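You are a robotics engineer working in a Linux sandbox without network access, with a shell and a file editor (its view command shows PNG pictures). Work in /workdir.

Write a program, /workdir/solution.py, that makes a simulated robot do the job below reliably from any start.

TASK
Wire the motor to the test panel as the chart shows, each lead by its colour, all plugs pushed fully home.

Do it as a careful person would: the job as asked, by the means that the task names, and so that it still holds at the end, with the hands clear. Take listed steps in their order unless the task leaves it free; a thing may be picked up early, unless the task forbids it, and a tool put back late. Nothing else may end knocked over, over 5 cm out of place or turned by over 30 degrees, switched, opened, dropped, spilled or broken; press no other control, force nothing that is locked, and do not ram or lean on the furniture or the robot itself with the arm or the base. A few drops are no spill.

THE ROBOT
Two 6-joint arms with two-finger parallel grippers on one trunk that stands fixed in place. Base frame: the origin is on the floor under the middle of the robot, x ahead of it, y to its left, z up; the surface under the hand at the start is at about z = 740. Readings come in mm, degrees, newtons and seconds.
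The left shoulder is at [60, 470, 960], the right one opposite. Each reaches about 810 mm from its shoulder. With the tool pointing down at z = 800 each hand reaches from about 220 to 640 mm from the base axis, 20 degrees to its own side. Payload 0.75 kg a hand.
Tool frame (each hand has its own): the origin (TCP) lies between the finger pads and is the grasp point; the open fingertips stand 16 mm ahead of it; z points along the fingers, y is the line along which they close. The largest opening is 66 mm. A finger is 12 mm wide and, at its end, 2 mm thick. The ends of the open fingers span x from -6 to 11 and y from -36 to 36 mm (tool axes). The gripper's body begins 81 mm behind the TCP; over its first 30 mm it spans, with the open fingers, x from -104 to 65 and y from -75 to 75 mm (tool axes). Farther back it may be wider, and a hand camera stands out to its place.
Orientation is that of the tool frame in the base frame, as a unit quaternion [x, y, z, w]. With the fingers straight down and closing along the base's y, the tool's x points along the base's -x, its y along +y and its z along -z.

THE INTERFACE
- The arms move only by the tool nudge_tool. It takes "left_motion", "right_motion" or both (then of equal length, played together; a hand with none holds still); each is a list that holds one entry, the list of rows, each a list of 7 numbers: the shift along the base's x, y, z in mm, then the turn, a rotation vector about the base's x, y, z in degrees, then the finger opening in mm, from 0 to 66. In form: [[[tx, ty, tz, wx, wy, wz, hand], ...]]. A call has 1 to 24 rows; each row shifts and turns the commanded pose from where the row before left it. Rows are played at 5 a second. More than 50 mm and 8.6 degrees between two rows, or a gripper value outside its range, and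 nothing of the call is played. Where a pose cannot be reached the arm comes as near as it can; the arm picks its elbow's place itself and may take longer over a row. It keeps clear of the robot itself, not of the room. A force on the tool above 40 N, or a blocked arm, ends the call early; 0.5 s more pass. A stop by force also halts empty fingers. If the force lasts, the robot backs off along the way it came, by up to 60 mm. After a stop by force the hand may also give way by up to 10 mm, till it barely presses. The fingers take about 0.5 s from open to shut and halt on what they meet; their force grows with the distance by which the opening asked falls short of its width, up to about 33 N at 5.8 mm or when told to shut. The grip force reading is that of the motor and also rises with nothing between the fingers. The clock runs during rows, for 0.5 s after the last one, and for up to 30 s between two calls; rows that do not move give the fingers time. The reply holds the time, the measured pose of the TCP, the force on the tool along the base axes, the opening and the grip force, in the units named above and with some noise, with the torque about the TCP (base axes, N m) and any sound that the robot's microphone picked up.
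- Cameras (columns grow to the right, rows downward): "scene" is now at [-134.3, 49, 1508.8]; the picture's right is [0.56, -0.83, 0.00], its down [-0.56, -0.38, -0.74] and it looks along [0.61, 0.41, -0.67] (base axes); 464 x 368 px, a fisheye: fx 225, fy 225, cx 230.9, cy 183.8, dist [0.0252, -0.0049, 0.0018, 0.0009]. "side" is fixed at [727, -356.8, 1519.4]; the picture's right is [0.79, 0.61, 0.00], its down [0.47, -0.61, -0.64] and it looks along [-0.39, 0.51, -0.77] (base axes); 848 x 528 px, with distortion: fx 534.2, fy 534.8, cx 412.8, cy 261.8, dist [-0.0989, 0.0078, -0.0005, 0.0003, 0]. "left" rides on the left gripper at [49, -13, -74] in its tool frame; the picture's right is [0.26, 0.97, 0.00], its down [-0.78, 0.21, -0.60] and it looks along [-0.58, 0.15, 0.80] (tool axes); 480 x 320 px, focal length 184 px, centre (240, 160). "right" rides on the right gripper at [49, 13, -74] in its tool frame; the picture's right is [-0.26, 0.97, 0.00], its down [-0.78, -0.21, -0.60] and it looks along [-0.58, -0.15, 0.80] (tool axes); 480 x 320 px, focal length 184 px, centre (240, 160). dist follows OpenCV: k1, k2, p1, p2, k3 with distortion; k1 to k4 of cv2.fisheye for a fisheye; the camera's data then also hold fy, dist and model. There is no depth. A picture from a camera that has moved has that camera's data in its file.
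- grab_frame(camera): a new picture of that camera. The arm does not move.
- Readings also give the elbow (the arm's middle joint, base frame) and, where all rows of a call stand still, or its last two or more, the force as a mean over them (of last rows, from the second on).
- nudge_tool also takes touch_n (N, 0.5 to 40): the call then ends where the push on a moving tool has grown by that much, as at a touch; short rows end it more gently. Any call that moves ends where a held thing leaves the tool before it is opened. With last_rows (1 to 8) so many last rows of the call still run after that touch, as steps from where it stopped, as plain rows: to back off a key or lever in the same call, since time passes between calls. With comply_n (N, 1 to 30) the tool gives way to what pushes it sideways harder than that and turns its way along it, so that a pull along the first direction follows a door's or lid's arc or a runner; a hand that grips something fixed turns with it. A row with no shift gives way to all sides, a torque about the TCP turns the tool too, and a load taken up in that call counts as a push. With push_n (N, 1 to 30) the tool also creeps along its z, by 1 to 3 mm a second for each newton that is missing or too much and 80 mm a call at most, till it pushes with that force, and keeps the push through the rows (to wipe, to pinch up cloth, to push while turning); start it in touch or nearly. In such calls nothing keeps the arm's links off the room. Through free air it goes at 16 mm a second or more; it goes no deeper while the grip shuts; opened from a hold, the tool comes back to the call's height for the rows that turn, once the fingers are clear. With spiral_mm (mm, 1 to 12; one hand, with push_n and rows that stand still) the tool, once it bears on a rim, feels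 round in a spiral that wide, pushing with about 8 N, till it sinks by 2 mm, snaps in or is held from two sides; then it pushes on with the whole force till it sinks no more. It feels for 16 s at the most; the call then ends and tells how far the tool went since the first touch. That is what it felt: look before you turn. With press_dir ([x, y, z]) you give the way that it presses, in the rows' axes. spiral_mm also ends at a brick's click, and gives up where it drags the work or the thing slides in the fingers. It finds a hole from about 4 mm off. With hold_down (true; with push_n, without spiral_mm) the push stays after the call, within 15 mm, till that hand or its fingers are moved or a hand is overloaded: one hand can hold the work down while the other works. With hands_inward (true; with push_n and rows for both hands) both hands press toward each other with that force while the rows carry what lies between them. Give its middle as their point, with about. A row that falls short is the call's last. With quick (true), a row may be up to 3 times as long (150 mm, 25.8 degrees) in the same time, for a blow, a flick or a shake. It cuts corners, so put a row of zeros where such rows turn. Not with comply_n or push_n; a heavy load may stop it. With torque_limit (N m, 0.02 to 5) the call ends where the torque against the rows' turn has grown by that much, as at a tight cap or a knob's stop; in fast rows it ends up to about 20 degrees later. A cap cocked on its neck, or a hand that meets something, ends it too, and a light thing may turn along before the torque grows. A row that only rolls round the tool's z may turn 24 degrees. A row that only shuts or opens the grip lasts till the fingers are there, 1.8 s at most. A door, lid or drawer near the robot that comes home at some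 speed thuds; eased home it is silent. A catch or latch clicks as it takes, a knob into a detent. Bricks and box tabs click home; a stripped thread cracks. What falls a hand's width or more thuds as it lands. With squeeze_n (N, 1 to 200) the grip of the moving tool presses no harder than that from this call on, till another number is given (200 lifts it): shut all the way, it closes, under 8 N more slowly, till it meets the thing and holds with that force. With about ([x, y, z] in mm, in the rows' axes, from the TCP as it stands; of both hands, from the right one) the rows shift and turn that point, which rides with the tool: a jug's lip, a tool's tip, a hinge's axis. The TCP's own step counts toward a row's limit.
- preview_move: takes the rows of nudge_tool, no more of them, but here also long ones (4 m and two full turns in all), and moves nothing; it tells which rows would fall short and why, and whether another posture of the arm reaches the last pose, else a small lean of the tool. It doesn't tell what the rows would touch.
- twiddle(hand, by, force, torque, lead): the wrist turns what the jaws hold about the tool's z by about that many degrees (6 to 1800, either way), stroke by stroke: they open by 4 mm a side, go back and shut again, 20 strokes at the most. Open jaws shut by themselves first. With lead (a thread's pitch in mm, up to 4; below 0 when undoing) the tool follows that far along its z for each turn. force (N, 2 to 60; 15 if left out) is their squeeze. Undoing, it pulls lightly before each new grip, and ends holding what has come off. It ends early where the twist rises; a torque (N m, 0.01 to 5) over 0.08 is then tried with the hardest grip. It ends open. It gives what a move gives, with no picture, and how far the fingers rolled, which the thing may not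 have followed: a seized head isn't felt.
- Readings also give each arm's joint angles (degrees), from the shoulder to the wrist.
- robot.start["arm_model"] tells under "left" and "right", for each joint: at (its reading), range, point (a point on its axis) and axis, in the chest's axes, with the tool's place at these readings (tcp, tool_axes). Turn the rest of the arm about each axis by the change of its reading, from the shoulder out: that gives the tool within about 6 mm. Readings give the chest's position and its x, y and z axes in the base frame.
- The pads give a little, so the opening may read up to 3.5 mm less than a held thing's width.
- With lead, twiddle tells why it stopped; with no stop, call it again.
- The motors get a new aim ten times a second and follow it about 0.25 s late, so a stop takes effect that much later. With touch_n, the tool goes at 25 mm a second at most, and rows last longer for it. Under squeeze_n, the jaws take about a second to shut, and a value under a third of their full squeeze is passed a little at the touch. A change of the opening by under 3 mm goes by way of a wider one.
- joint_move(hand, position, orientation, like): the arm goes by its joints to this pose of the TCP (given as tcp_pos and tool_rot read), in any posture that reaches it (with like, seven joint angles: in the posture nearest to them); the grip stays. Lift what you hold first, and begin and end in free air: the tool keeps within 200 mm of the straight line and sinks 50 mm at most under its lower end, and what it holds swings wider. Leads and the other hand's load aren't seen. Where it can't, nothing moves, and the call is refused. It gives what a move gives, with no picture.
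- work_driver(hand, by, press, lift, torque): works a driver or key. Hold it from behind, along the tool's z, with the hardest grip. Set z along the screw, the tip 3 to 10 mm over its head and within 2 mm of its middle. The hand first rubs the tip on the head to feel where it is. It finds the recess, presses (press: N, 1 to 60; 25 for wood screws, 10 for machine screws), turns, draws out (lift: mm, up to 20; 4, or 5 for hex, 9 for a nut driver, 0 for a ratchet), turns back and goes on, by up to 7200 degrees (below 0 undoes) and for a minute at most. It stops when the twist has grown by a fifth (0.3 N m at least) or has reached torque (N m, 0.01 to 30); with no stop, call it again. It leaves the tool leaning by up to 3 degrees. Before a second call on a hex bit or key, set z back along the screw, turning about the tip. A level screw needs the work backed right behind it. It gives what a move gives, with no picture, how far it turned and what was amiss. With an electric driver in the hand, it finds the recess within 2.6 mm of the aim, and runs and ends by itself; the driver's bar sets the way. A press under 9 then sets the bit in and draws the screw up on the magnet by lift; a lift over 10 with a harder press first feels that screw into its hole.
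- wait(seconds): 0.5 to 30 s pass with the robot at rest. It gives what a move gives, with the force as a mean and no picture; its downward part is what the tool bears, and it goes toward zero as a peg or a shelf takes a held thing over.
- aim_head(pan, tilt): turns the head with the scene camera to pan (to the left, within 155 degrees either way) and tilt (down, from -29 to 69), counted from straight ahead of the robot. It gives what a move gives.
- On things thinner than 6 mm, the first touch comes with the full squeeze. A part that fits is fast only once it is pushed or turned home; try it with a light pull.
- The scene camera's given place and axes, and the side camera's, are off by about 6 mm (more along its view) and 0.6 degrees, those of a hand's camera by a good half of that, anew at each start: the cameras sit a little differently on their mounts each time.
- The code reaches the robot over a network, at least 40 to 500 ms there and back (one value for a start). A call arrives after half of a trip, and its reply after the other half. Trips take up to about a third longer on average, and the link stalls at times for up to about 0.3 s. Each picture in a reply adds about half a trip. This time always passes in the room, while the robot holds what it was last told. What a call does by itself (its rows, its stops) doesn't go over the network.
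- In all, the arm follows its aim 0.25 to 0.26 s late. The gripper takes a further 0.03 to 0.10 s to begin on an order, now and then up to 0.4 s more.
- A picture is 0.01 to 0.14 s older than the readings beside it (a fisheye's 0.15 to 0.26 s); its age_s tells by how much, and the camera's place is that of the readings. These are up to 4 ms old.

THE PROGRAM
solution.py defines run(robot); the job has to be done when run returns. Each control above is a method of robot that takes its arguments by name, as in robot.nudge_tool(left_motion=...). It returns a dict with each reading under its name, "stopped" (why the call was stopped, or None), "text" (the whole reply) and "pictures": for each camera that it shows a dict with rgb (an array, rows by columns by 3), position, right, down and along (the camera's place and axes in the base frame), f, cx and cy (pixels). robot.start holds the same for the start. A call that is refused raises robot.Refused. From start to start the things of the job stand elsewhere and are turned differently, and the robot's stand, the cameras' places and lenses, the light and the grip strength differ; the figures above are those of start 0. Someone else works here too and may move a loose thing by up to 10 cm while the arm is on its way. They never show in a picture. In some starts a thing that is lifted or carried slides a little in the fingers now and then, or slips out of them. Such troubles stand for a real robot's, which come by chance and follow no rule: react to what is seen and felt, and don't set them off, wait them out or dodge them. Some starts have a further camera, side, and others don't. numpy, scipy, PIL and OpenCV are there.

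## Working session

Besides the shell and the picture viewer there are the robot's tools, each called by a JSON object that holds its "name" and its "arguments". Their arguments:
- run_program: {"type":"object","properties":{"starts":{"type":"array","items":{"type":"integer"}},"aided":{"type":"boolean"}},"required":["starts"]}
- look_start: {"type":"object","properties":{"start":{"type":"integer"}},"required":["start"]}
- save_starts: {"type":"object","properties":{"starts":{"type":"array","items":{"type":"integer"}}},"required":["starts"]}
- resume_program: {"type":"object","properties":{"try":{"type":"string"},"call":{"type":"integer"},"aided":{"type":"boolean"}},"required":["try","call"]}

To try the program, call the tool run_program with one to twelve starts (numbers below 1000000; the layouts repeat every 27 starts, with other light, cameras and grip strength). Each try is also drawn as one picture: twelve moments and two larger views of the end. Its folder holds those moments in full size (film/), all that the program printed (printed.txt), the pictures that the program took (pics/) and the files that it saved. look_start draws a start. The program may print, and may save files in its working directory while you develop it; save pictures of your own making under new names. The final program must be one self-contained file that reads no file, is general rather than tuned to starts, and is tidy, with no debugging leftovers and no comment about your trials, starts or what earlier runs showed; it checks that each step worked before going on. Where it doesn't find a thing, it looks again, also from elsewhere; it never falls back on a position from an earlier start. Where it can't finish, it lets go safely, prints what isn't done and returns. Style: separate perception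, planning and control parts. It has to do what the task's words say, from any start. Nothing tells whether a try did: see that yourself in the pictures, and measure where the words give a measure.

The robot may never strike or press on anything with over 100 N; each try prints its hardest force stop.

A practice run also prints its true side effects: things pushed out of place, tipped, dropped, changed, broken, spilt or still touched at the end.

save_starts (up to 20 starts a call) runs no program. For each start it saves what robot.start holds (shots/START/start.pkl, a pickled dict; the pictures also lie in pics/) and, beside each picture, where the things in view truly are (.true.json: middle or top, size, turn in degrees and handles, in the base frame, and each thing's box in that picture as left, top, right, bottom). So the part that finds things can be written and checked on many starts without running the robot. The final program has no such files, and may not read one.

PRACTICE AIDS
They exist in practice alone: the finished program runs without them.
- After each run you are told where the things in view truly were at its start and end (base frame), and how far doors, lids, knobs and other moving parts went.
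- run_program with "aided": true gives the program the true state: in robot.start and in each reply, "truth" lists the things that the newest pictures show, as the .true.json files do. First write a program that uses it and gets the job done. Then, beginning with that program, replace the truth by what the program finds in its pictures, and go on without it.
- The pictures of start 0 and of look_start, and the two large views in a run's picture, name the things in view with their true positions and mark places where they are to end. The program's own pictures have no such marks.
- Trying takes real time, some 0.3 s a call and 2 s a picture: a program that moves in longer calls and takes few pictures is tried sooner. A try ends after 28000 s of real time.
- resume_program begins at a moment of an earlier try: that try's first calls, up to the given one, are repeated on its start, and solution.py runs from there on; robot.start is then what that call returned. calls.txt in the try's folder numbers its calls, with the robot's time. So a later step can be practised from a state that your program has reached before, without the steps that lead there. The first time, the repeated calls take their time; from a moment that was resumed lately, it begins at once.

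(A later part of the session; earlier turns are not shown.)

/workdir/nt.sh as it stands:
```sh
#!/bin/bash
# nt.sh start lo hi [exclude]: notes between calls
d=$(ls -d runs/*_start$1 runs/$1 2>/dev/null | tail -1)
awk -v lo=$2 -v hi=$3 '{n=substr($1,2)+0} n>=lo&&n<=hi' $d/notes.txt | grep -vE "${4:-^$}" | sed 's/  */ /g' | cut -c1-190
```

```bash
cd /workdir && cat src/50_task.py
```

```text
# ======================================================================================
# Control: the job
# ======================================================================================

CLEARLY_SEEN, DIMLY_SEEN = 0.42, 0.25        # scores of a plug in a close view
PROUD = 2.0                                  # a plug that seems to stand so much too high is not trusted
SEARCH = np.array([(0, 0), (0, 0), (2, 0), (-2, 0), (0, 2), (0, -2), (4, 0), (-4, 0)], float)      # where a pin tries for its hole


class Wiring:
    """Looks, picks, plugs in and checks, with one hand over the bench at a time."""

    def __init__(self, robot):
        self.robot, self.bench, self.calibration = robot, Bench(), Calibration()
        self.arms = {hand: Arm(robot, hand, self.calibration.errors[hand]) for hand in SIDE}
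        self.mats = {}
        self.doubtful = set()     # the sockets whose plugs may not be fully home
        self.motor_lost = False   # it was not where it was thought to be
        self.arm = None           # the one that is over the bench
        self.last_view = None

    # ---- moving and looking

    def use(self, hand):
        if self.arm is not self.arms[hand]:
            self.park()
            self.arm = self.arms[hand]

    def park(self):
        if self.arm:
            self.go(PARKED[self.arm.hand])
            self.arm = None

    def go(self, goal, opening=None, lowest=CRUISE_Z, step=45.0):
        arm = self.arm
        route = plan_route(self.bench, arm.hand, arm.command, goal, max(opening or 0, arm.width), lowest)
        return arm.travel(route, step, opening=opening)

    def view(self, thing=None):
        """A picture of the working hand, placed by a unit in it if one is named."""
        view = self.last_view = self.arm.picture()
        view.place(self.arm.errors)
        fit = thing and self.calibration.observe(view, thing, self.bench.free_sockets)
        if fit and thing is self.bench.motor:
            self.motor_lost = fit.absent
        self.bench.read_colours(view, self.mats[view.hand])
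        if fit: note('   fit', thing.name, fit.good, '%.0f/%d' % (fit.support, fit.in_view), self.arm.pose.step_to(view.tool), np.array(list(fit.rings.values())))  # dev
        return view

    def reckoned(self, point):
        """Where the arm reckons a point to be that its last view showed."""
        return self.arm.pose.to_world(self.last_view.tool.to_local(point))

    def look_at(self, target, eye, hand=None):
        """A view of a place from about target + eye, by the given hand if that can get there."""
        plans = {name: plan_look(self.bench, name, arm.command, target, np.array(eye, float)) for name, arm in self.arms.items()}
        hand = min(plans, key=lambda name: plans[name][0] - 3 * (name == hand))
        if plans[hand][1] is None:
            return None
        self.use(hand)
        self.go(plans[hand][1], opening=WIDE, lowest=890)
        view = self.view(self.bench.nearest_unit(target))
        self.bench.note_leads(view)
        return view

    # ---- the panel and the motor

    def find_units(self, things):
        """Finds units with the head's camera, the hands out of its way."""
        self.park()
        for pan, tilt in ((3, 52), (-18, 46), (22, 46)):
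            self.robot.aim_head(pan=pan, tilt=tilt)
            view = View(self.robot.grab_frame(camera="scene")["pictures"]["scene"])
            for thing in list(things):
                score, pose = search_unit(view, thing)
                note('scene', thing.name, score, pose and pose.at)  # dev
                if score > 0.58:
                    if not thing.pose or np.abs(thing.pose.step_to(pose) / [22, 22, 1, 1, 1, 6]).max() > 1:
                        thing.pose = pose
                        self.calibration.doubt(thing, 10, 2)
                    things = [other for other in things if other is not thing]
            if not things:
                return True
        return False

    def find_motor_again(self):
        """If the motor was missed, it may have been moved."""
        motor = self.bench.motor
        if self.motor_lost:
            note('REFIND', 'motor')  # dev
            self.find_units([motor])
            self.look_at(motor.pose.at, (-120, 0, 220))

    def calibrate(self, hand):
        """Shows a hand's camera the units from several sides, to learn its mount and the arm's errors."""
        bench, arm, side, views, narrow_views = self.bench, self.arms[hand], SIDE[hand], [], []
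        self.use(hand)
        outer, inner = (bench.socket(name) for name in (("AMMETER IN", "SUPPLY NEUTRAL") if side > 0 else ("FIELD OUT", "LAMP OUT")))
        for target, eye, heading in ((outer - [90, 0, 0], (-30, 0, 270), 190), (outer + [10, 0, 0], (-150, 0, 170), 150),
                                     (outer + [30, -30 * side, 0], (-190, 0, 140), 185), (inner - [60, 0, 0], (-50, 0, 250), 240),
                                     (inner - [90, -40 * side, 0], (-30, -50 * side, 270), 100)):
            headings = [side * (heading + aside) for aside in (0, 25, -25, 50)]
            tool = plan_look(bench, hand, PARKED[hand].turned(about_z(side * (heading - 180)), PARKED[hand].at),
                             target, np.array(eye, float), headings)[1]
            if tool and self.go(tool, opening=WIDE, lowest=890):
                views.append(arm.picture())
                arm.grip(NARROW)
                narrow_views.append(arm.picture())
        arm.errors.measure_fingers(views, narrow_views)
        note('CENTRE' if np.abs(arm.errors.centre).max() > 0.4 else 'centre', '%.1f' % arm.errors.centre[1], arm.errors.centre, [v.width for v in views + narrow_views])  # dev
        for view, thing in itertools.product(views, bench.units[::int(side)]):
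            fit = self.calibration.observe(view, thing, bench.free_sockets)
            if fit: note('   cal', thing.name, fit.good, '%.0f/%d' % (fit.support, fit.in_view), self.arm.errors.values)  # dev
        self.mats[hand] = mat_colour(views, bench.panel)
        return views

    def survey(self):
        for hand, arm in self.arms.items():
            arm.travel([arm.command.shifted(UP * max(0, 980 - arm.command.at[2])), PARKED[hand]], opening=WIDE)
        if not self.find_units(self.bench.units):
            return False
        views = self.calibrate("right") + self.calibrate("left")
        for view in views:
            view.place(self.calibration.errors[view.hand])
            self.bench.read_colours(view, self.mats[view.hand])
            self.bench.note_leads(view)
        for colour in CHART:
            self.bench.loose[colour] = distinct([plug for view in views for plug in rough_plugs([view], colour, self.bench, True)], 28)[:2]
            tell(colour, self.bench.loose[colour])  # dev
        for view in views: show(view, sum(self.bench.loose.values(), []), 'survey')  # dev
        return True

    # ---- finding a plug

    def places_to_look(self, colour, sockets):
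        """Where a loose plug of a colour should be, then all along the bench."""
        bench = self.bench
        anchors = [bench.socket(name) - [60, 0, DECK_HEIGHT] for name in CHART[colour] if name in bench.seated]
        if bench.loose[colour]:
            last = np.mean([plug.middle for plug in bench.loose[colour]], axis=0)
            for anchor in anchors:
                span = 60 + 0.55 * np.linalg.norm(np.subtract(*map(bench.socket, CHART[colour])))
                last = anchor + unit(last - anchor) * min(np.linalg.norm(last - anchor), span)
            yield last
        yield from anchors
        rows = bench.panel.pose.to_world(grid([-170, -30], np.arange(-480, 330, 160), [-DECK_HEIGHT]))
        yield from sorted(rows, key=lambda place: abs(place[1] - bench.socket(sockets[0])[1]))

    def locate(self, colour, sockets):
        """The loose plugs of a colour as they lie now, and the views that show them."""
        bench = self.bench
        wanted = sum(name not in bench.seated for name in CHART[colour])
        expected = choose_plug(bench, bench.loose[colour], sockets)[1]
        hand = expected and expected.style.hand
        for place in self.places_to_look(colour, sockets):
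            view = self.look_at(place, (-70, 0, 270), hand)
            plugs = find_plugs([view], colour, bench)[:wanted] if view else []
            if view: tell(colour, plugs); show(view, plugs, 'look')  # dev
            if plugs:
                views, hand = [view], view.hand
                if len(plugs) < wanted or any(plug.score < 0.52 or abs(plug.axis[2]) > 0.01 for plug in plugs):
                    views += filter(None, [self.look_at(plugs[0].middle, (-40, 110 * SIDE[hand], 220), hand)])
                    plugs = find_plugs(views, colour, bench)[:wanted]
                    tell(colour, plugs); show(views[-1], plugs, 'look2')  # dev
                if plugs:
                    bench.loose[colour] = plugs
                    return plugs, views
            hand = self.arm and self.arm.hand
        return [], []

    # ---- picking up and putting down

    def see_again(self, colour, plug, views):
        """Adds a view to those of a plug and finds it anew; where they disagree, the new view counts alone."""
        views[:] = views[-2:] + [self.view(self.bench.nearest_unit(plug.middle))]
        plugs = [refine_plug(views, colour, plug, self.bench)]
        if plugs[0].score < 0.48:
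            del views[:-1]
            plugs = find_plugs(views, colour, self.bench) or [dim for dim in plugs if dim.score > 0.38]
        plug = min(plugs, key=lambda other: np.linalg.norm(other.middle - plug.middle), default=None)
        tell(colour, [plug] if plug else []); show(views[-1], plugs, 'again%d' % len(views))  # dev
        return plug

    def reach_for(self, grasp, socket, views, failed):
        """Brings the open fingers close to a plug, which is found anew on the way.

        Gives the grasp as the arm reckons it, or None.
        """
        self.use(grasp.style.hand)
        arm, standoff = self.arm, 70
        if not self.go(grasp.tool.shifted(-grasp.onward * standoff + UP * 20), opening=44, lowest=880):
            return None
        for _ in range(5):
            aim = grasp.tool.shifted(-grasp.onward * standoff)
            arm.arrive(aim, grasp.onward, opening=44 if standoff > 30 else 28)
            plug = self.see_again(COLOUR_OF[socket], grasp.plug, views)
            renewed = plug and plan_grasp(self.bench, plug, socket, [arm.hand], failed, grasp)[1]
            if not renewed:
                return None
            grasp, change = renewed, grasp.tool.step_to(renewed.tool)
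            moved, twist = np.linalg.norm(change[:3]), np.linalg.norm(change[3:])
            note('   pick', tuple(grasp.style[1:]), grasp.depth, 'moved %.1f twist %.1f' % (moved, twist))  # dev
            if standoff < 30 and moved < 7 and twist < 9:
                grasp.plug = Plug(self.reckoned(plug.middle) + plug.axis * BODY_MIDDLE, plug.axis)
                return grasp
            standoff = 24
            if moved > 25 or twist > 30:
                standoff = 70
                arm.shift(UP * 30)
                self.go(grasp.tool.shifted(-grasp.onward * standoff + UP * 20), lowest=830)
        return None

    def shut_on(self, grasp):
        """Shuts the fingers on the plug that they have reached for; gives how it should then sit in them."""
        arm, plug = self.arm, grasp.plug

        def ahead():
            return (plug.middle - arm.pose.to_world(grasp.hold.middle)) @ grasp.onward
        arm.opening = grasp.style.opening
        arm.trim(grasp.hold.middle, plug.middle - grasp.onward * 20, grasp.onward, 1.5)
        touched = arm.feel_along(grasp.onward, ahead(), 7 if grasp.grounded else 1)
        if touched and grasp.grounded and grasp.style.roll:        # the lower finger lets the hand sink as it closes in
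            arm.shift(grasp.onward, opening=2 * grasp.style.radius + 2.5)
        short = ahead() if touched and grasp.grounded and abs(ahead()) < 5 else 0
        note('   down', plug.middle - arm.pose.to_world(grasp.hold.middle), 'F', arm.force)  # dev
        if touched:
            arm.relax()
        if not arm.grip(0):
            arm.grip(0)
        held = plug.placed(arm.pose.shifted(grasp.onward * short).inverse())
        axis = unit(held.axis * [1, 0, 1])
        note('   shut', arm.width, 'F', arm.force, 'middle', held.middle)  # dev
        return Plug(held.middle * [1, 0, 1] + axis * BODY_MIDDLE, axis)

    def pick(self, grasp):
        """Takes and lifts the plug that the fingers have reached for; gives how it should sit in them, or None."""
        arm, hold = self.arm, self.shut_on(grasp)
        if not arm.holds(grasp.style.part):
            arm.grip(grasp.style.opening)
        arm.shift(-grasp.onward * 38, step=10)
        if arm.holds(grasp.style.part):
            return hold
        arm.shift(UP * 30, opening=30)
        return None

    def see_hold(self, colour, hold, thing=None):
        """How a held plug sits now, from a view that may also be placed by a unit."""
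        view = self.view(thing)
        seen = max((fit_hold(view, colour, hold, doubt) for doubt in (0.7, 3.0)),
                   key=lambda found: found.score - 0.005 * np.linalg.norm(found.tip - hold.tip))
        tell_hold(self, view, colour, hold, seen, thing)  # dev
        return seen

    def put_down(self, hold, socket):
        """Lays the held plug on the table, where it can be taken for its socket."""
        arm = self.arm
        tool = arm.width > 1 and plan_put_down(self.bench, arm.hand, arm.pose, hold, socket)
        note('put down', tool and (hold.placed(tool).middle, heading_of(hold.placed(tool).axis)))  # dev
        if tool and self.go(tool.shifted(UP * 40), lowest=790, step=30):
            arm.arrive(tool.shifted(UP * 16), -UP)
        if arm.width > 1:
            held = hold.placed(arm.pose)
            lowest = np.vstack([held.tip, held.middle - UP * BODY_RADIUS, hand_points(arm.pose, 12)[0]])
            arm.feel_along(-UP, (lowest[:, 2] - self.bench.ground(lowest)).min(), 1)
        self.bench.loose[COLOUR_OF[socket]] = [hold.placed(arm.pose)]
        arm.grip(26)
        arm.shift(UP * 50)

    # ---- plugging in

    def carry(self, hold, socket, by=(0, 0, 0)):
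        """Brings a held plug upright well over its socket, or to a place off it; true if it got there."""
        arm, bench = self.arm, self.bench
        heading = plan_insertion(bench, arm.hand, hold, socket, arm.pose)[1]
        note('insert', socket, heading)  # dev
        if heading is None:
            return False
        tool = upright_pose(hold, bench.socket(socket) + UP * 30 + by, heading)
        return (strain(bench, arm.hand, tool, 12) < np.inf and self.go(tool.shifted(UP * 15), lowest=tool.at[2] + 15, step=30)
                and arm.arrive(tool, -UP))

    def line_up(self, hold, socket):
        """Brings a held plug by sight close over its socket: (how it sits now, the insertion or None)."""
        arm, bench, thing = self.arm, self.bench, self.bench.unit_of(socket)
        mouth = bench.socket(socket)
        for tilt in (4, 7, 7, 9):
            heading = plan_insertion(bench, arm.hand, hold, socket, arm.pose)[1]
            if heading is None or not arm.holds():
                break
            arm.arrive(upright_pose(hold, mouth + UP * HOVER, heading), -UP)
            hold = self.see_hold(COLOUR_OF[socket], hold, thing)
            if hold.score < DIMLY_SEEN or not arm.holds() or thing is bench.motor and self.motor_lost:
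                break
            mouth = self.reckoned(bench.socket(socket))
            insertion = Insertion(arm, hold, mouth, heading)
            note('   miss', insertion.offset, 'tilt %.1f' % angle_between(hold.placed(arm.pose).axis, -UP))  # dev
            if np.linalg.norm(insertion.offset - UP * HOVER) < 6 and angle_between(hold.placed(arm.pose).axis, -UP) < tilt:
                return hold, insertion
        return hold, None

    def let_go(self):
        self.arm.grip(22)
        self.arm.shift(-self.arm.command.axes[:, 2] * 55, step=14)

    def see_standing(self, socket, view=None):
        """The plug that should stand in a socket, as a view shows it."""
        view = view or self.view(self.bench.unit_of(socket))
        plug = fit_standing(view, COLOUR_OF[socket], self.bench.socket(socket))
        note('   standing', socket, 'rise %.1f' % (plug.tip - self.bench.home(socket).tip)[2], 'tilt %.0f sc %.2f' % (angle_between(plug.axis, -UP), plug.score), true_near(self.bench.socket(socket))); show(view, [plug], 'stand ' + socket)  # dev
        return plug

    def leave_in(self, socket, snapped, crossed):
        """Lets go of a plug in its socket, and notes whether it is surely home."""
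        self.let_go()
        note('PUSHED', self.arm.hand, COLOUR_OF[socket], socket, snapped, crossed)  # dev
        plug = self.see_standing(socket)
        if snapped or plug.score > DIMLY_SEEN:
            self.bench.seated.add(socket)
        if crossed or not snapped or self.bench.rise(plug, socket) > PROUD:
            self.doubtful.add(socket)

    def insert(self, hold, socket):
        """Carries a held plug to its socket and pushes it home, or else lays it down again."""
        arm, colour = self.arm, COLOUR_OF[socket]
        tries, sidesteps = list(SEARCH), plan_sidesteps(self.bench, socket)
        hold = self.see_hold(colour, hold) if arm.holds() else hold
        ready = hold.score > CLEARLY_SEEN and self.carry(hold, socket)
        while ready and tries:
            hold, insertion = self.line_up(hold, socket)
            if not insertion:
                break
            crossing = leads_across(self.last_view, self.bench.socket(socket))
            if crossing: note('CROSS', crossing[0], socket)  # dev
            if colour not in crossing or not sidesteps:
                if not insertion.enter(tries.pop(0)):
                    note('RIM', socket)  # dev
                    insertion.withdraw()
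                    continue
                if insertion.drive_home(SEATING_FORCE + 6 * (not sidesteps)) or not (arm.holds() and insertion.withdraw()):
                    self.leave_in(socket, insertion.snapped, bool(crossing))
                    return
                note('JAM', socket)  # dev
                hold = insertion.hold
            if not sidesteps:
                break
            self.carry(hold, socket, sidesteps.pop(0))        # a swing to one side draws its own lead from under it
            ready = self.carry(hold, socket)
        self.put_down(hold, socket)

    def connect(self, sockets):
        """Gets a loose plug of their colour into one of the sockets."""
        colour, failed = COLOUR_OF[sockets[0]], []
        for _ in range(7):
            self.find_motor_again()
            plugs, views = self.locate(colour, sockets)
            socket, planned = choose_plug(self.bench, plugs, sockets, failed)
            if not planned:
                note('NO GRASP' if plugs else 'NOT FOUND', colour)  # dev
                return
            note('PICK', colour, socket, tuple(planned.style), planned.depth, planned.plug.middle)  # dev
            grasp = self.reach_for(planned, socket, views, failed)
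            hold = grasp and self.pick(grasp)
            if not hold:
                failed.append((grasp or planned).style)
                note('MISSED', colour)  # dev
                continue
            self.bench.loose[colour], failed = [plug for plug in plugs if plug is not planned.plug], []
            self.insert(hold, socket)
            if socket in self.bench.seated:
                note('HOME', colour, socket)  # dev
                return
            note('FAILED', colour, socket)  # dev
            if _L.clock > LIMIT: break  # dev

    # ---- checking

    def unlatched(self):
        """How many plugs in the sockets were not heard to snap home, or were heard to pop out again."""
        sounds = [sound for arm in self.arms.values() for sound in arm.sounds]
        return len(self.bench.seated) - sounds.count("snap") + sounds.count("pop")

    def take_standing(self, socket):
        """Takes hold of the plug in a socket, from another side if a lead is in the way; gives its insertion, or None.

        If no plug is felt there, the socket is free again.
        """
        bench, hold, tried = self.bench, make_hold(50), []
        while len(tried) < 3 and socket in bench.seated:
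            hand, heading = plan_press(bench, hold, socket, tried)
            if heading is None:
                break
            tried.append(heading)
            tool = upright_pose(hold, bench.home(socket).tip, heading)
            tool = tool.shifted(-50 * tool.axes[:, 2])
            self.use(hand)
            if self.go(tool, opening=26) and self.arm.arrive(tool, -UP):
                depth = PIN_LENGTH - bench.rise(self.see_standing(socket), socket)
                insertion = Insertion(self.arm, hold, self.reckoned(bench.socket(socket)), heading)
                if insertion.regrip(np.clip(depth, 11, PIN_LENGTH - 2)):
                    return insertion
                if self.arm.width < 7:
                    bench.seated.remove(socket)
                self.let_go()
        return None

    def replug(self, socket):
        """Draws a plug out and puts it in anew; if the lead's other plug is loose, it is lifted onto the open table."""
        note('FISH', socket)  # dev
        bench, colour, insertion = self.bench, COLOUR_OF[socket], self.take_standing(socket)
        if insertion and insertion.withdraw() and self.arm.holds():
            bench.seated.remove(socket)
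            if bench.seated.isdisjoint(CHART[colour]):
                self.arm.travel(plan_hoist(bench, self.arm.hand, self.arm.command), step=20)
                bench.loose[colour] = [Plug(self.arm.pose.at * [1, 1, 0] + UP * TABLE_Z, -UP)]
            self.insert(insertion.hold, socket)
        elif insertion:
            self.doubtful.add(socket)
            self.let_go()

    def press_home(self, socket):
        """Pushes the plug in a socket on; one that springs back from a lead that is caught under it is put in anew."""
        note('PRESS', socket)  # dev
        bench, insertion = self.bench, self.take_standing(socket)
        if insertion:
            insertion.seat(SEATING_FORCE + 2)
            self.let_go()
            note('   given', insertion.given)  # dev
            proud = insertion.given > 1 and bench.rise(self.see_standing(socket), socket) > PROUD
            if proud and leads_across(self.last_view, bench.socket(socket)):
                self.replug(socket)

    def inspect(self):
        """Looks at every socket, and presses on the plugs that seem proud or missing, the most doubtful first."""
        bench = self.bench
        doubts = {name: 10.0 * (name in self.doubtful) for name in bench.seated}
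        for thing in bench.units:
            names = list(thing.sockets)
            for pair in zip(names[::2], names[1::2]):
                middle = np.mean([bench.socket(name) for name in pair], axis=0)
                view = self.look_at(middle + UP * 5, thing.pose.axes @ [-125, 0, 115], self.arm and self.arm.hand)
                for name in bench.seated.intersection(pair if view else ()):
                    plug = self.see_standing(name, view)
                    doubts[name] += bench.rise(plug, name) + 40 * max(0, CLEARLY_SEEN - plug.score)
        self.doubtful.clear()
        for rank, name in enumerate(sorted(doubts, key=doubts.get, reverse=True)):
            if doubts[name] > PROUD + 0.5 or rank < 3 * self.unlatched():
                self.press_home(name)

    def wire(self):
        """Does the job, and goes over it again while anything is amiss; a plug that can't be got at is drawn out by its lead."""
        bench = self.bench
        if not self.survey():
            print("The panel or the motor was not found.")
            return
        for attempt in range(4):
            for sockets in CHART.values() if attempt > 1 else ():
                if len(bench.seated.intersection(sockets)) == 1:
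                    self.replug(*bench.seated.intersection(sockets))
            for sockets in WIRING_ORDER:
                free = [name for name in sockets if name not in bench.seated]
                if _L.clock > LIMIT: break  # dev
                if free:
                    self.connect(free)
            self.inspect()
            if _L.clock > LIMIT: break  # dev
            if not (bench.free_sockets or self.doubtful):
                break
        self.park()

    def undone(self):
        return ([f"no {COLOUR_OF[name]} plug is in {name}" for name in self.bench.free_sockets]
                + ["a plug may not be fully home"] * (self.unlatched() > 0 or bool(self.doubtful)))


def run(robot):
    wiring = Wiring(robot)
    wiring.wire()
    print("Not done: " + "; ".join(wiring.undone()) + "." if wiring.undone() else "All ten plugs are home.")
```

```bash
cd /workdir && cat src/42_insertion.py src/40_arm.py
```

```text
SEATING_FORCE = 16.0                    # more than a plug needs, less than squeezes a lead that is caught under it
NEAR_SIDE = np.array([0.8, 0.0])        # the slanted hand urges a pin ahead as it presses, so it aims a little short


@dataclass
class Insertion:
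    """A plug in the hand and in line with a socket, whose mouth is given as the arm reckons it."""
    arm: Arm
    hold: Plug
    mouth: np.ndarray
    heading: float

    def __post_init__(self):
        self.idle, self.heard = self.arm.force[2], len(self.arm.sounds)
        self.given = 0.0          # how far the plug gave way when it was last seated

    @property
    def offset(self):
        """Of the pin's tip from the mouth: towards the heading, across it, and up."""
        return (self.arm.pose.to_world(self.hold.tip) - self.mouth) @ about_z(self.heading)

    @property
    def depth(self):
        return -self.offset[2]

    @property
    def sunk(self):
        """Whether the hand has gone farther than the plug can have."""
        return self.depth > min(PIN_LENGTH + 7, self.hold.tip @ self.hold.axis - (FINGER_TIP @ self.hold.axis).max() - 1)

    @property
    def snapped(self):
        return self.arm.sounds[self.heard:][-1:] == ["snap"]

    def move(self, aside, depth, force=0.0, stir=0.0):
        tip = self.mouth + about_z(self.heading) @ [*aside, -depth]
        free = self.arm.ease(upright_pose(self.hold, tip, self.heading), self.hold.tip, force, stir)
        note('   move', np.array([*aside, depth, force]), 'at', self.offset, 'F', self.arm.force @ about_z(self.heading), true_near(self.mouth), 'stir' * bool(stir))  # dev
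        return free

    def enter(self, aside):
        """Lowers the pin lightly onto the socket, and stirs it if it stands on the rim; true if it slides in."""
        aside = aside + NEAR_SIDE
        if not self.move(aside, -4):
            return False
        self.idle = max(self.idle, self.arm.force[2])
        aim = aside - 0.4 * (self.offset[:2] - aside)
        for depth, force, stir in ((3, 0, 0), (7, 1, 0), (7, 2, 0.75), (7, 4, 1.1)):
            if not self.move(aim, depth, force, stir) or self.depth < -3:
                return False
            if self.depth > 4.2:
                return True
            aim = aim - 0.4 * np.clip(self.offset[:2] - aside, -1.5, 1.5)
        return False

    def seat(self, limit):
        """Pushes the plug on in line, harder step by step up to a limit, and rocks it if it binds; true once it snaps."""
        rocking, bias, force = [(0, 1.5), (0, -1.5), (1.5, 0), (-1.5, 0), (0, 0)], np.zeros(2), 0.0
        start = self.depth
        for _ in range(16):
            if self.snapped or self.sunk or not rocking:
                break
            force = np.clip(self.arm.force[2] - self.idle + 3, 3, min(force + 5, limit))
            bias = np.clip(bias - 0.4 * self.offset[:2], -3, 3)
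            depth = self.depth + (4 if self.depth < 8 else 2.5)
            if not self.move(bias + (rocking.pop() if force > limit - 2 else 0), depth, force):
                break
        for more, rock in ((1, 0), (3, 1), (4, -1)) if self.snapped else ():       # it snaps a little short of home
            if self.sunk or not self.move(bias + [rock, 0], self.depth + 2, min(max(force, 10) + more, 18)) or self.depth > PIN_LENGTH:
                break
        self.given = self.depth - start
        self.arm.relax()
        return self.snapped

    def regrip(self, depth):
        """Takes the plug anew, free of strain, as it stands by itself at a depth; true if it alone is between the fingers."""
        arm = self.arm
        arm.grip(21)
        self.hold = make_hold(slant_of(self.hold))
        self.move((0, 0), depth)
        self.move(-0.5 * self.offset[:2], depth)
        arm.grip(0, LIGHT_SQUEEZE)
        note('REGRIP', '', arm.width, self.offset, true_near(self.mouth))  # dev
        if arm.holds():
            arm.relax()
            arm.grip(0)
        self.hold = Plug(self.mouth - UP * depth, -UP).placed(arm.pose.inverse())
        note('   regripped', arm.width, self.hold.tip, true_near(self.mouth))  # dev
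        return arm.holds()

    def drive_home(self, limit):
        """Seats a plug that has entered, in a new grip if it binds or the fingers slide; true once it snaps."""
        if not self.seat(SEATING_FORCE) and self.depth > 10 and self.regrip(min(self.depth, PIN_LENGTH - 3)):
            self.seat(limit)
        return self.snapped

    def withdraw(self):
        """Draws the pin back in line, harder step by step, and stirs it if it binds; true once it is clear of the socket."""
        for force in (2, 3, 4, 6, 8, 10, 12, 14, 16, 16):
            self.move((0, 0), min(self.depth, PIN_LENGTH) - 8, -force, 1.1 * (force > 3))
            if self.depth < -4:
                return True
        return False


# ======================================================================================
# Control: one arm
# ======================================================================================

# In degrees for each joint: how far friction makes it trail its command, and a swing that frees it.
FRICTION = np.array([0.17, 1.1, 0.44, 0.25, 0.28, 0.27])
FREEING_SWING = np.array([1.3, 3.8, 2.6, 2.0, 2.0, 2.0])
STIFFNESS = np.array([1.0, 4.0, 3.6, 1.4, 2.3, 0.5])        # N m for each degree
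SWING_PARTS = (1, 1, 0.55, 0.28, 0.12, 0.04, 0)
STIR_PARTS = (0.6, 0.8, 1, 1, 1, 1, 1, 1, 0.8, 0.7, 0.6, 0.5, 0.3, 0)
PAD_GIVE = 1.5
LIGHT_SQUEEZE, FULL_SQUEEZE = 12, 200


class Arm:
    """Moves one hand.  Its poses are true ones: the errors of the readings are allowed for."""

    def __init__(self, robot, hand, errors):
        self.robot, self.hand, self.errors = robot, hand, errors
        self.kinematics = KINEMATICS[hand]
        self._read(robot.start)
        self.sent, self.opening = self.reading, float(np.clip(self.width, 0, WIDE))
        self.way = np.ones(6)
        self.sounds = []

    def _read(self, reply):
        self.reading = Pose(np.array(reply[self.hand + "_tcp_pos"], float),
                            Rotation.from_quat(reply[self.hand + "_tool_rot"]).as_matrix())
        self.force = np.array(reply[self.hand + "_force"], float)
        self.width = reply[self.hand + "_width"]

    @property
    def pose(self):
        return self.errors.true_pose(self.reading)

    @property
    def command(self):
        """Where the hand was last told to be, which the soft joints only roughly follow."""
        return self.errors.true_pose(self.sent)

    def holds(self, part="body"):
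        """Whether the shut fingers stand about as far apart as that part of a plug is thick."""
        return self.opening == 0 and self.width > 1 and abs(self.width + PAD_GIVE - 2 * PARTS[part][1]) < 2.2

    def picture(self):
        view = HandView(self.robot.grab_frame(camera=self.hand)["pictures"][self.hand], self.hand, self.width)
        self.reading = view.reading
        return view

    def play(self, poses, opening=None, **options):
        """Commands the poses one after the other, five a second; false if the move was stopped or refused."""
        self.opening = self.opening if opening is None else float(opening)
        poses, rows = [self.errors.reading_of(pose) for pose in poses], []
        for before, after in zip([self.sent] + poses, poses):
            step = before.step_to(after)
            count = int(max(np.linalg.norm(step[:3]) / 49.5, np.linalg.norm(step[3:]) / 8.5)) + 1
            rows += [[*map(float, step / count), self.opening]] * count
        while rows:
            try:
                reply = self.robot.nudge_tool(**{self.hand + "_motion": [rows[:24]]}, **options)
            except self.robot.Refused:
                note('REFUSED', _tb.format_exc()[-200:])  # dev
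                return False
            self._read(reply)
            self.sounds += re.findall("snap|pop", str(reply.get("heard")))
            if reply["stopped"] or any("out of reach" in key for key in reply):
                self.sent = self.reading
                return False
            for row in rows[:24]:
                self.sent = Pose(self.sent.at + row[:3], turn(row[3:6]) @ self.sent.axes)
            rows = rows[24:]
        return True

    def shift(self, by, step=25.0, **options):
        start, count = self.command, int(np.linalg.norm(by) / step + 0.999) or 1
        return self.play([start.shifted(by * part) for part in np.arange(1, count + 1) / count], **options)

    def grip(self, opening, squeeze=FULL_SQUEEZE):
        return self.play([self.command], opening, squeeze_n=squeeze)

    def travel(self, goals, step=45.0, **options):
        poses = [self.command]
        for goal in goals:
            if np.abs(poses[-1].step_to(goal)).max() > 0.5:
                poses += self.kinematics.path(poses[-1], goal, step)
        return self.play(poses[1:] or poses, **options)

    def arrive(self, goal, onward, **options):
        """Brings the hand itself to the goal, each joint turning the way it has to go on along onward.

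        What it then misses the goal by is put down to the command, so that the next arrival is closer.
        """
        joints = self.kinematics.joints(goal)
        self.way = np.where(self.kinematics.joints(goal.shifted(onward)) >= joints - 1e-4, 1.0, -1.0)
        swings = [self.kinematics.pose(joints + self.way * (FRICTION - FREEING_SWING * part)) for part in SWING_PARTS]
        if not self.play(self.kinematics.path(self.command, swings[0], 30) + swings[1:], **options):
            return False
        missed = self.errors.reading_of(goal).step_to(self.reading)
        note('   arrive', missed)  # dev
        self.sent = Pose(self.sent.at + np.clip(missed[:3], -12, 12), turn(np.clip(missed[3:], -2, 2)) @ self.sent.axes)
        return True

    def trim(self, point, target, onward, tolerance):
        """After arrive, brings a point of the tool onto the line that runs along onward through the target.

        Where a joint has gone too far the arm swings back and comes again, so that its friction stays as it was.
        """
        for gain in (0.9, 0.7, 0.5):
            pose = self.pose
            miss, joints = target - pose.to_world(point), self.kinematics.joints(pose)
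            if np.linalg.norm(miss - onward * (miss @ onward)) < tolerance:
                break
            miss = gain * (miss - onward * np.clip(miss @ onward, -2, 0))
            errors = [self.kinematics.joints_with_wrist(pose.at + miss + onward * ahead, joints[3:]) - joints
                      for ahead in (0, -1.5, 1.5)]
            error = min(errors, key=lambda turns: (turns * self.way < -0.05).any())
            aim, overshot = self.kinematics.joints(self.command) + error, (error * self.way < -0.05).any()
            back = self.way * FREEING_SWING * [1, 1, 1, 0, 0, 0]
            poses = [aim - back * part for part in SWING_PARTS] if overshot else [aim - error / 2, aim]
            if not self.play([self.kinematics.pose(joints) for joints in poses]):
                break
            note('   trim was', miss / gain, 'now', target - self.pose.to_world(point), overshot)  # dev

    def feel_along(self, way, distance, beyond):
        """After arrive, goes on by about a distance, and by up to beyond more; true if the hand met something."""
        start, told = self.pose.at, 0.0
        for goal in [*np.arange(7, distance - 4, 7), *np.arange(distance - 1, distance + beyond + 1, 2.5)]:
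            free, told = self.shift(way * (goal - told), step=5), goal
            note('   feel %.1f of %.1f: behind %.1f' % (told, distance, told - (self.pose.at - start) @ way), self.force)  # dev
            if told - (self.pose.at - start) @ way > (2.2 if told > distance - 2 else 5) or not free:
                return True
        return False

    def ease(self, goal, point, force=0.0, stir=0.0):
        """After arrive, a short move that ends with a point of the tool pressing down with a force.

        Each joint is told its angle at the goal, what its friction takes if it has to turn, and its share of the
        force.  With stir, the wrist then circles by so many degrees.
        """
        joints = self.kinematics.joints(goal)
        urge = np.clip((joints - self.kinematics.joints(self.pose)) / 0.22, -1, 1)
        drops = [goal.to_world(point)[2] - self.kinematics.pose(joints + nudge).to_world(point)[2] for nudge in np.eye(6)]
        aim = self.kinematics.pose(joints + FRICTION * urge + force * np.degrees(drops) / 1000 / STIFFNESS)
        circles = [aim.turned(turn(aim.axes @ about_z(60 * step)[:, 0] * stir * size), aim.to_world(-UP * HAND_LENGTH))
                   for step, size in enumerate(STIR_PARTS)]
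        return self.play(self.kinematics.path(self.command, aim, 3.0) + (circles if stir else []))

    def relax(self):
        """Takes the command back to where the hand is, so that it presses no more."""
        return self.play([self.pose])
```

```bash
cd /workdir && grep -nE "ROTOR OUT|PUSHED|PRESS|CROSS" runs/022_start8111/notes.txt | sed 's/  */ /g' | cut -c1-200; grep -iE "centre" runs/022_start2724/notes.txt | cut -c1-200; ls runs/022_start8111
```

```text
63:[78 105s] PUSHED left red SUPPLY LIVE True False
99:[111 156s] PUSHED left red AMMETER IN True False
172:[171 256s] PUSHED right green ROTOR IN True False
211:[204 308s] PUSHED right green FIELD OUT True False
218:[207 312s] PICK black ROTOR OUT ('right', 'body', 56, 0, 0, (6, 6)) 5.5 [284.6 -85.9 746. ]
233:[221 329s] insert ROTOR OUT -178.4569112143152
248:[236 357s] PUSHED right black ROTOR OUT True False
250:[237 357s] standing ROTOR OUT rise -0.8 tilt 3 sc 0.46 true [566. -63. 798.] 1
251:[237 357s] HOME black ROTOR OUT
286:[268 405s] PUSHED right blue LAMP OUT True False
349:[325 491s] PUSHED right blue FIELD IN True False
386:[358 537s] PUSHED left yellow LAMP IN True False
444:[417 632s] PUSHED left black SUPPLY NEUTRAL True False
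481:[451 684s] PUSHED left yellow AMMETER OUT True False
496:[460 700s] standing ROTOR OUT rise -1.9 tilt 6 sc 0.51 true [566. -64. 798.] 1
500:[462 702s] PRESS AMMETER OUT
[25 31s] centre 0.1 [-0.   0.1 -0. ] [66.0, 66.0, 65.6, 65.6, 66.0, 11.7, 11.7, 12.4, 12.1, 11.7]
[46 58s] centre 0.0 [-0.  0. -0.] [66.0, 65.5, 65.6, 66.0, 66.0, 12.6, 11.6, 12.2, 12.1, 12.6]
calls.txt
film
film.png
log.pkl
notes.txt
pics
printed.txt
shown.pkl
solution.py
state.pkl
```

```bash
cd /workdir && ./nt.sh 022_start8111 205 240; ./nt.sh 022_start8111 452 480 move
```

```text
[205 308s] fit motor True 108/162 [ 0.2 0.6 -0.4 0.1 0.1 0.1] [0.5 0.6 0.6]
[205 308s] standing FIELD OUT rise -1.9 tilt 5 sc 0.65 true [ 586. -156. 795.] 0
[205 308s] HOME green FIELD OUT
[207 312s] fit motor False 32/55 [0. 0. 0. 0. 0. 0.] [0.6]
[207 312s] black [284.6 -85.9 746. ] hd -83 dip -0 sc 0.68 bu 0.00 room 20 20 true [293. -87. 746.] tilt 90 err [-7.7 -3.9 0. ]
[207 312s] black [324. -88.8 746. ] hd -86 dip -0 sc 0.67 bu 0.00 room 20 20 true [332. -90. 746.] tilt 90 err [-7.6 -3.7 0. ]
[207 312s] PICK black ROTOR OUT ('right', 'body', 56, 0, 0, (6, 6)) 5.5 [284.6 -85.9 746. ]
[209 318s] arrive [ 1.3 -2.3 3.7 0.1 1.2 -0.9]
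[210 318s] black [285.2 -87.2 746. ] hd -82 dip -0 sc 0.69 bu 0.00 room 20 20 true [293. -87. 746.] tilt 90 err [-7.2 -5.1 0. ]
[210 318s] pick ('body', 56, 0, 0, (6, 6)) 5.5 moved 1.4 twist 0.3
[211 321s] arrive [-0.7 -0.7 0. 0.1 0.1 0.1]
[212 321s] black [285.8 -87.7 746. ] hd -83 dip -0 sc 0.70 bu 0.00 room 20 20 true [293. -87. 746.] tilt 90 err [-6.5 -5.6 0. ]
[212 321s] pick ('body', 56, 0, 0, (6, 6)) 5.5 moved 0.9 twist 0.5
[213 322s] feel 7.0 of 24.5: behind 0.4 [-1.8 -6.5 2.2]
[214 323s] feel 14.0 of 24.5: behind 0.1 [-2.1 -6.4 3.1]
[215 324s] feel 23.5 of 24.5: behind -0.0 [ -5.1 -11.3 2.7]
[216 325s] feel 26.0 of 24.5: behind 2.1 [ -3.7 -10.6 7.1]
[217 326s] feel 28.5 of 24.5: behind 4.6 [ -5.5 -15.1 11.4]
[217 326s] down [ 1.7 -0.1 -0.6] F [ -5.5 -15.1 11.4]
[219 328s] shut 10.8 F [1.5 5.4 0.1] middle [ 4.4 -1. 13.5]
[221 329s] hold w 10.8 tip [31.2 0.5 32.3] slant 56.0->56.4 along -0.3 across 0.6 sc 0.70 true [291. -89. 773.] tilt 90 err [-6.4 -5.8 -0. ]
[221 329s] insert ROTOR OUT -178.4569112143152
[223 337s] arrive [-1.2 1.7 -7.6 -1.3 0.1 -1.2]
[224 339s] arrive [-0.7 1.3 2.3 -0. -0.1 0.3]
[225 339s] fit motor True 119/170 [-0.9 0.4 0. 0.1 0.2 -0. ] [0.6 0.7]
[225 339s] hold w 10.6 tip [31.3 0.3 31.7] slant 56.4->55.7 along -0.3 across -0.6 sc 0.50 true [564. -62. 826.] tilt 1 err [-7.7 -7.1 -0.3]
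[225 339s] miss [ 2.4 -2. 13.7] tilt 0.8
[226 341s] move [ 0.8 0. -4. 0. ] at [1. 1.4 2.6] F [7.5 8.1 3.7] true [567. -65. 816.] 1 
[227 342s] move [ 0.7 -0.6 3. 0. ] at [ 0.2 0.2 -1.5] F [7.7 8. 4.7] true [567. -64. 812.] 0 
[228 344s] move [ 1. -0.6 7. 1. ] at [-1.1 -1. -1.9] F [5.3 5.8 6.2] true [568. -63. 812.] 2 
[229 348s] move [ 1.6 -0.2 7. 2. ] at [ 3.8 0.4 -11.9] F [-4.1 -3. 2.4] true [564. -64. 802.] 4 stir
[230 349s] move [-1.5 -0.1 14.4 3. ] at [ 2.2 -0. -13.4] F [12. 7.8 9.2] true [566. -64. 801.] 1 
[231 351s] move [-2.4 -0.1 15.9 8. ] at [ 0.8 -0.2 -17. ] F [ 8.4 6.3 13.8] true [567. -63. 798.] 1 
[232 353s] ! None snap []
[232 353s] move [-2.8 -0. 19.5 13. ] at [ 0.2 -0.4 -18.7] F [ 3.6 -0.6 18. ] true [567. -63. 797.] 2 
[233 354s] move [-2.8 -0. 20.7 14. ] at [ -0. -0.4 -18.8] F [ 7.1 3.2 20.4] true [567. -63. 797.] 2 
[236 357s] PUSHED right black ROTOR OUT True False
[237 357s] fit motor True 91/145 [-0.4 0.8 0.1 0.2 0.1 0.1] [0.3 0.7]
[237 357s] standing ROTOR OUT rise -0.8 tilt 3 sc 0.46 true [566. -63. 798.] 1
[237 357s] HOME black ROTOR OUT
[239 361s] fit panel True 41/73 [ 1.9 -0.5 1.2 0.2 0.1 -0.4] [0.7]
[239 361s] blue [450.1 34. 746. ] hd 94 dip -0 sc 0.64 bu 0.00 room 20 20 true [453. 47. 746.] tilt 90 err [-3.3 -8. 0. ]
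[239 361s] blue [415.9 14.5 746. ] hd 104 dip -0 sc 0.64 bu 0.00 room 20 20 true [418. 27. 746.] tilt 90 err [-3.3 -7.7 0. ]
[239 361s] PICK blue LAMP OUT ('right', 'body', 50, 0, 0, (6, 6)) 5.5 [415.9 14.5 746. ]
[452 684s] fit panel False 158/276 [0. 0. 0. 0. 0. 0.] [0.2]
[452 684s] standing AMMETER OUT rise 2.6 tilt 2 sc 0.67 true [560. 455. 795.] 1
[452 684s] HOME yellow AMMETER OUT
[454 690s] fit panel True 78/107 [-0.9 -0.3 -0.4 0.2 0.3 -0.2] []
[454 690s] standing AMMETER IN rise -1.9 tilt 7 sc 0.74 true [560. 405. 795.] 0
[454 690s] standing AMMETER OUT rise 0.9 tilt 1 sc 0.71 true [560. 455. 795.] 1
[456 695s] fit panel True 106/155 [-0.4 -0.3 0.2 0. 0.2 0. ] []
[456 695s] standing SUPPLY NEUTRAL rise -1.9 tilt 5 sc 0.69 true [560. 225. 795.] 0
[456 695s] standing SUPPLY LIVE rise -1.9 tilt 6 sc 0.70 true [560. 275. 795.] 0
[458 698s] fit panel True 109/143 [-0.9 0.3 1.8 -0. 0.2 0.1] []
[458 698s] standing LAMP IN rise -1.9 tilt 4 sc 0.61 true [560. 100. 795.] 0
[458 698s] standing LAMP OUT rise -1.9 tilt 6 sc 0.56 true [560. 50. 795.] 0
[460 700s] fit motor True 41/57 [ 0. 0.2 -0.5 -0.2 0.2 0.3] []
[460 700s] standing ROTOR IN rise -1.9 tilt 5 sc 0.69 true [ 575. -107. 795.] 0
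[460 700s] standing ROTOR OUT rise -1.9 tilt 6 sc 0.51 true [566. -64. 798.] 1
[462 702s] fit motor True 37/55 [ 0.2 -0.3 0.3 -0.4 0.3 0.2] []
[462 702s] standing FIELD IN rise -2.0 tilt 3 sc 0.60 true [ 595. -199. 795.] 0
[462 702s] standing FIELD OUT rise -2.0 tilt 3 sc 0.62 true [ 586. -156. 795.] 0
[462 702s] PRESS AMMETER OUT
[464 710s] arrive [-0.1 -0. 0.4 -0.3 -0.1 0.1]
[465 710s] fit panel True 153/251 [-1.7 0.2 -0.7 0.2 0.4 -0.1] []
[465 710s] standing AMMETER OUT rise 0.7 tilt 0 sc 0.71 true [560. 455. 795.] 1
[469 718s] REGRIP 11.0 [ -0.1 0.5 -18.8] true [560. 455. 795.] 1
[471 720s] regripped 10.8 [27.6 0.5 32.5] true [560. 455. 795.] 0
```

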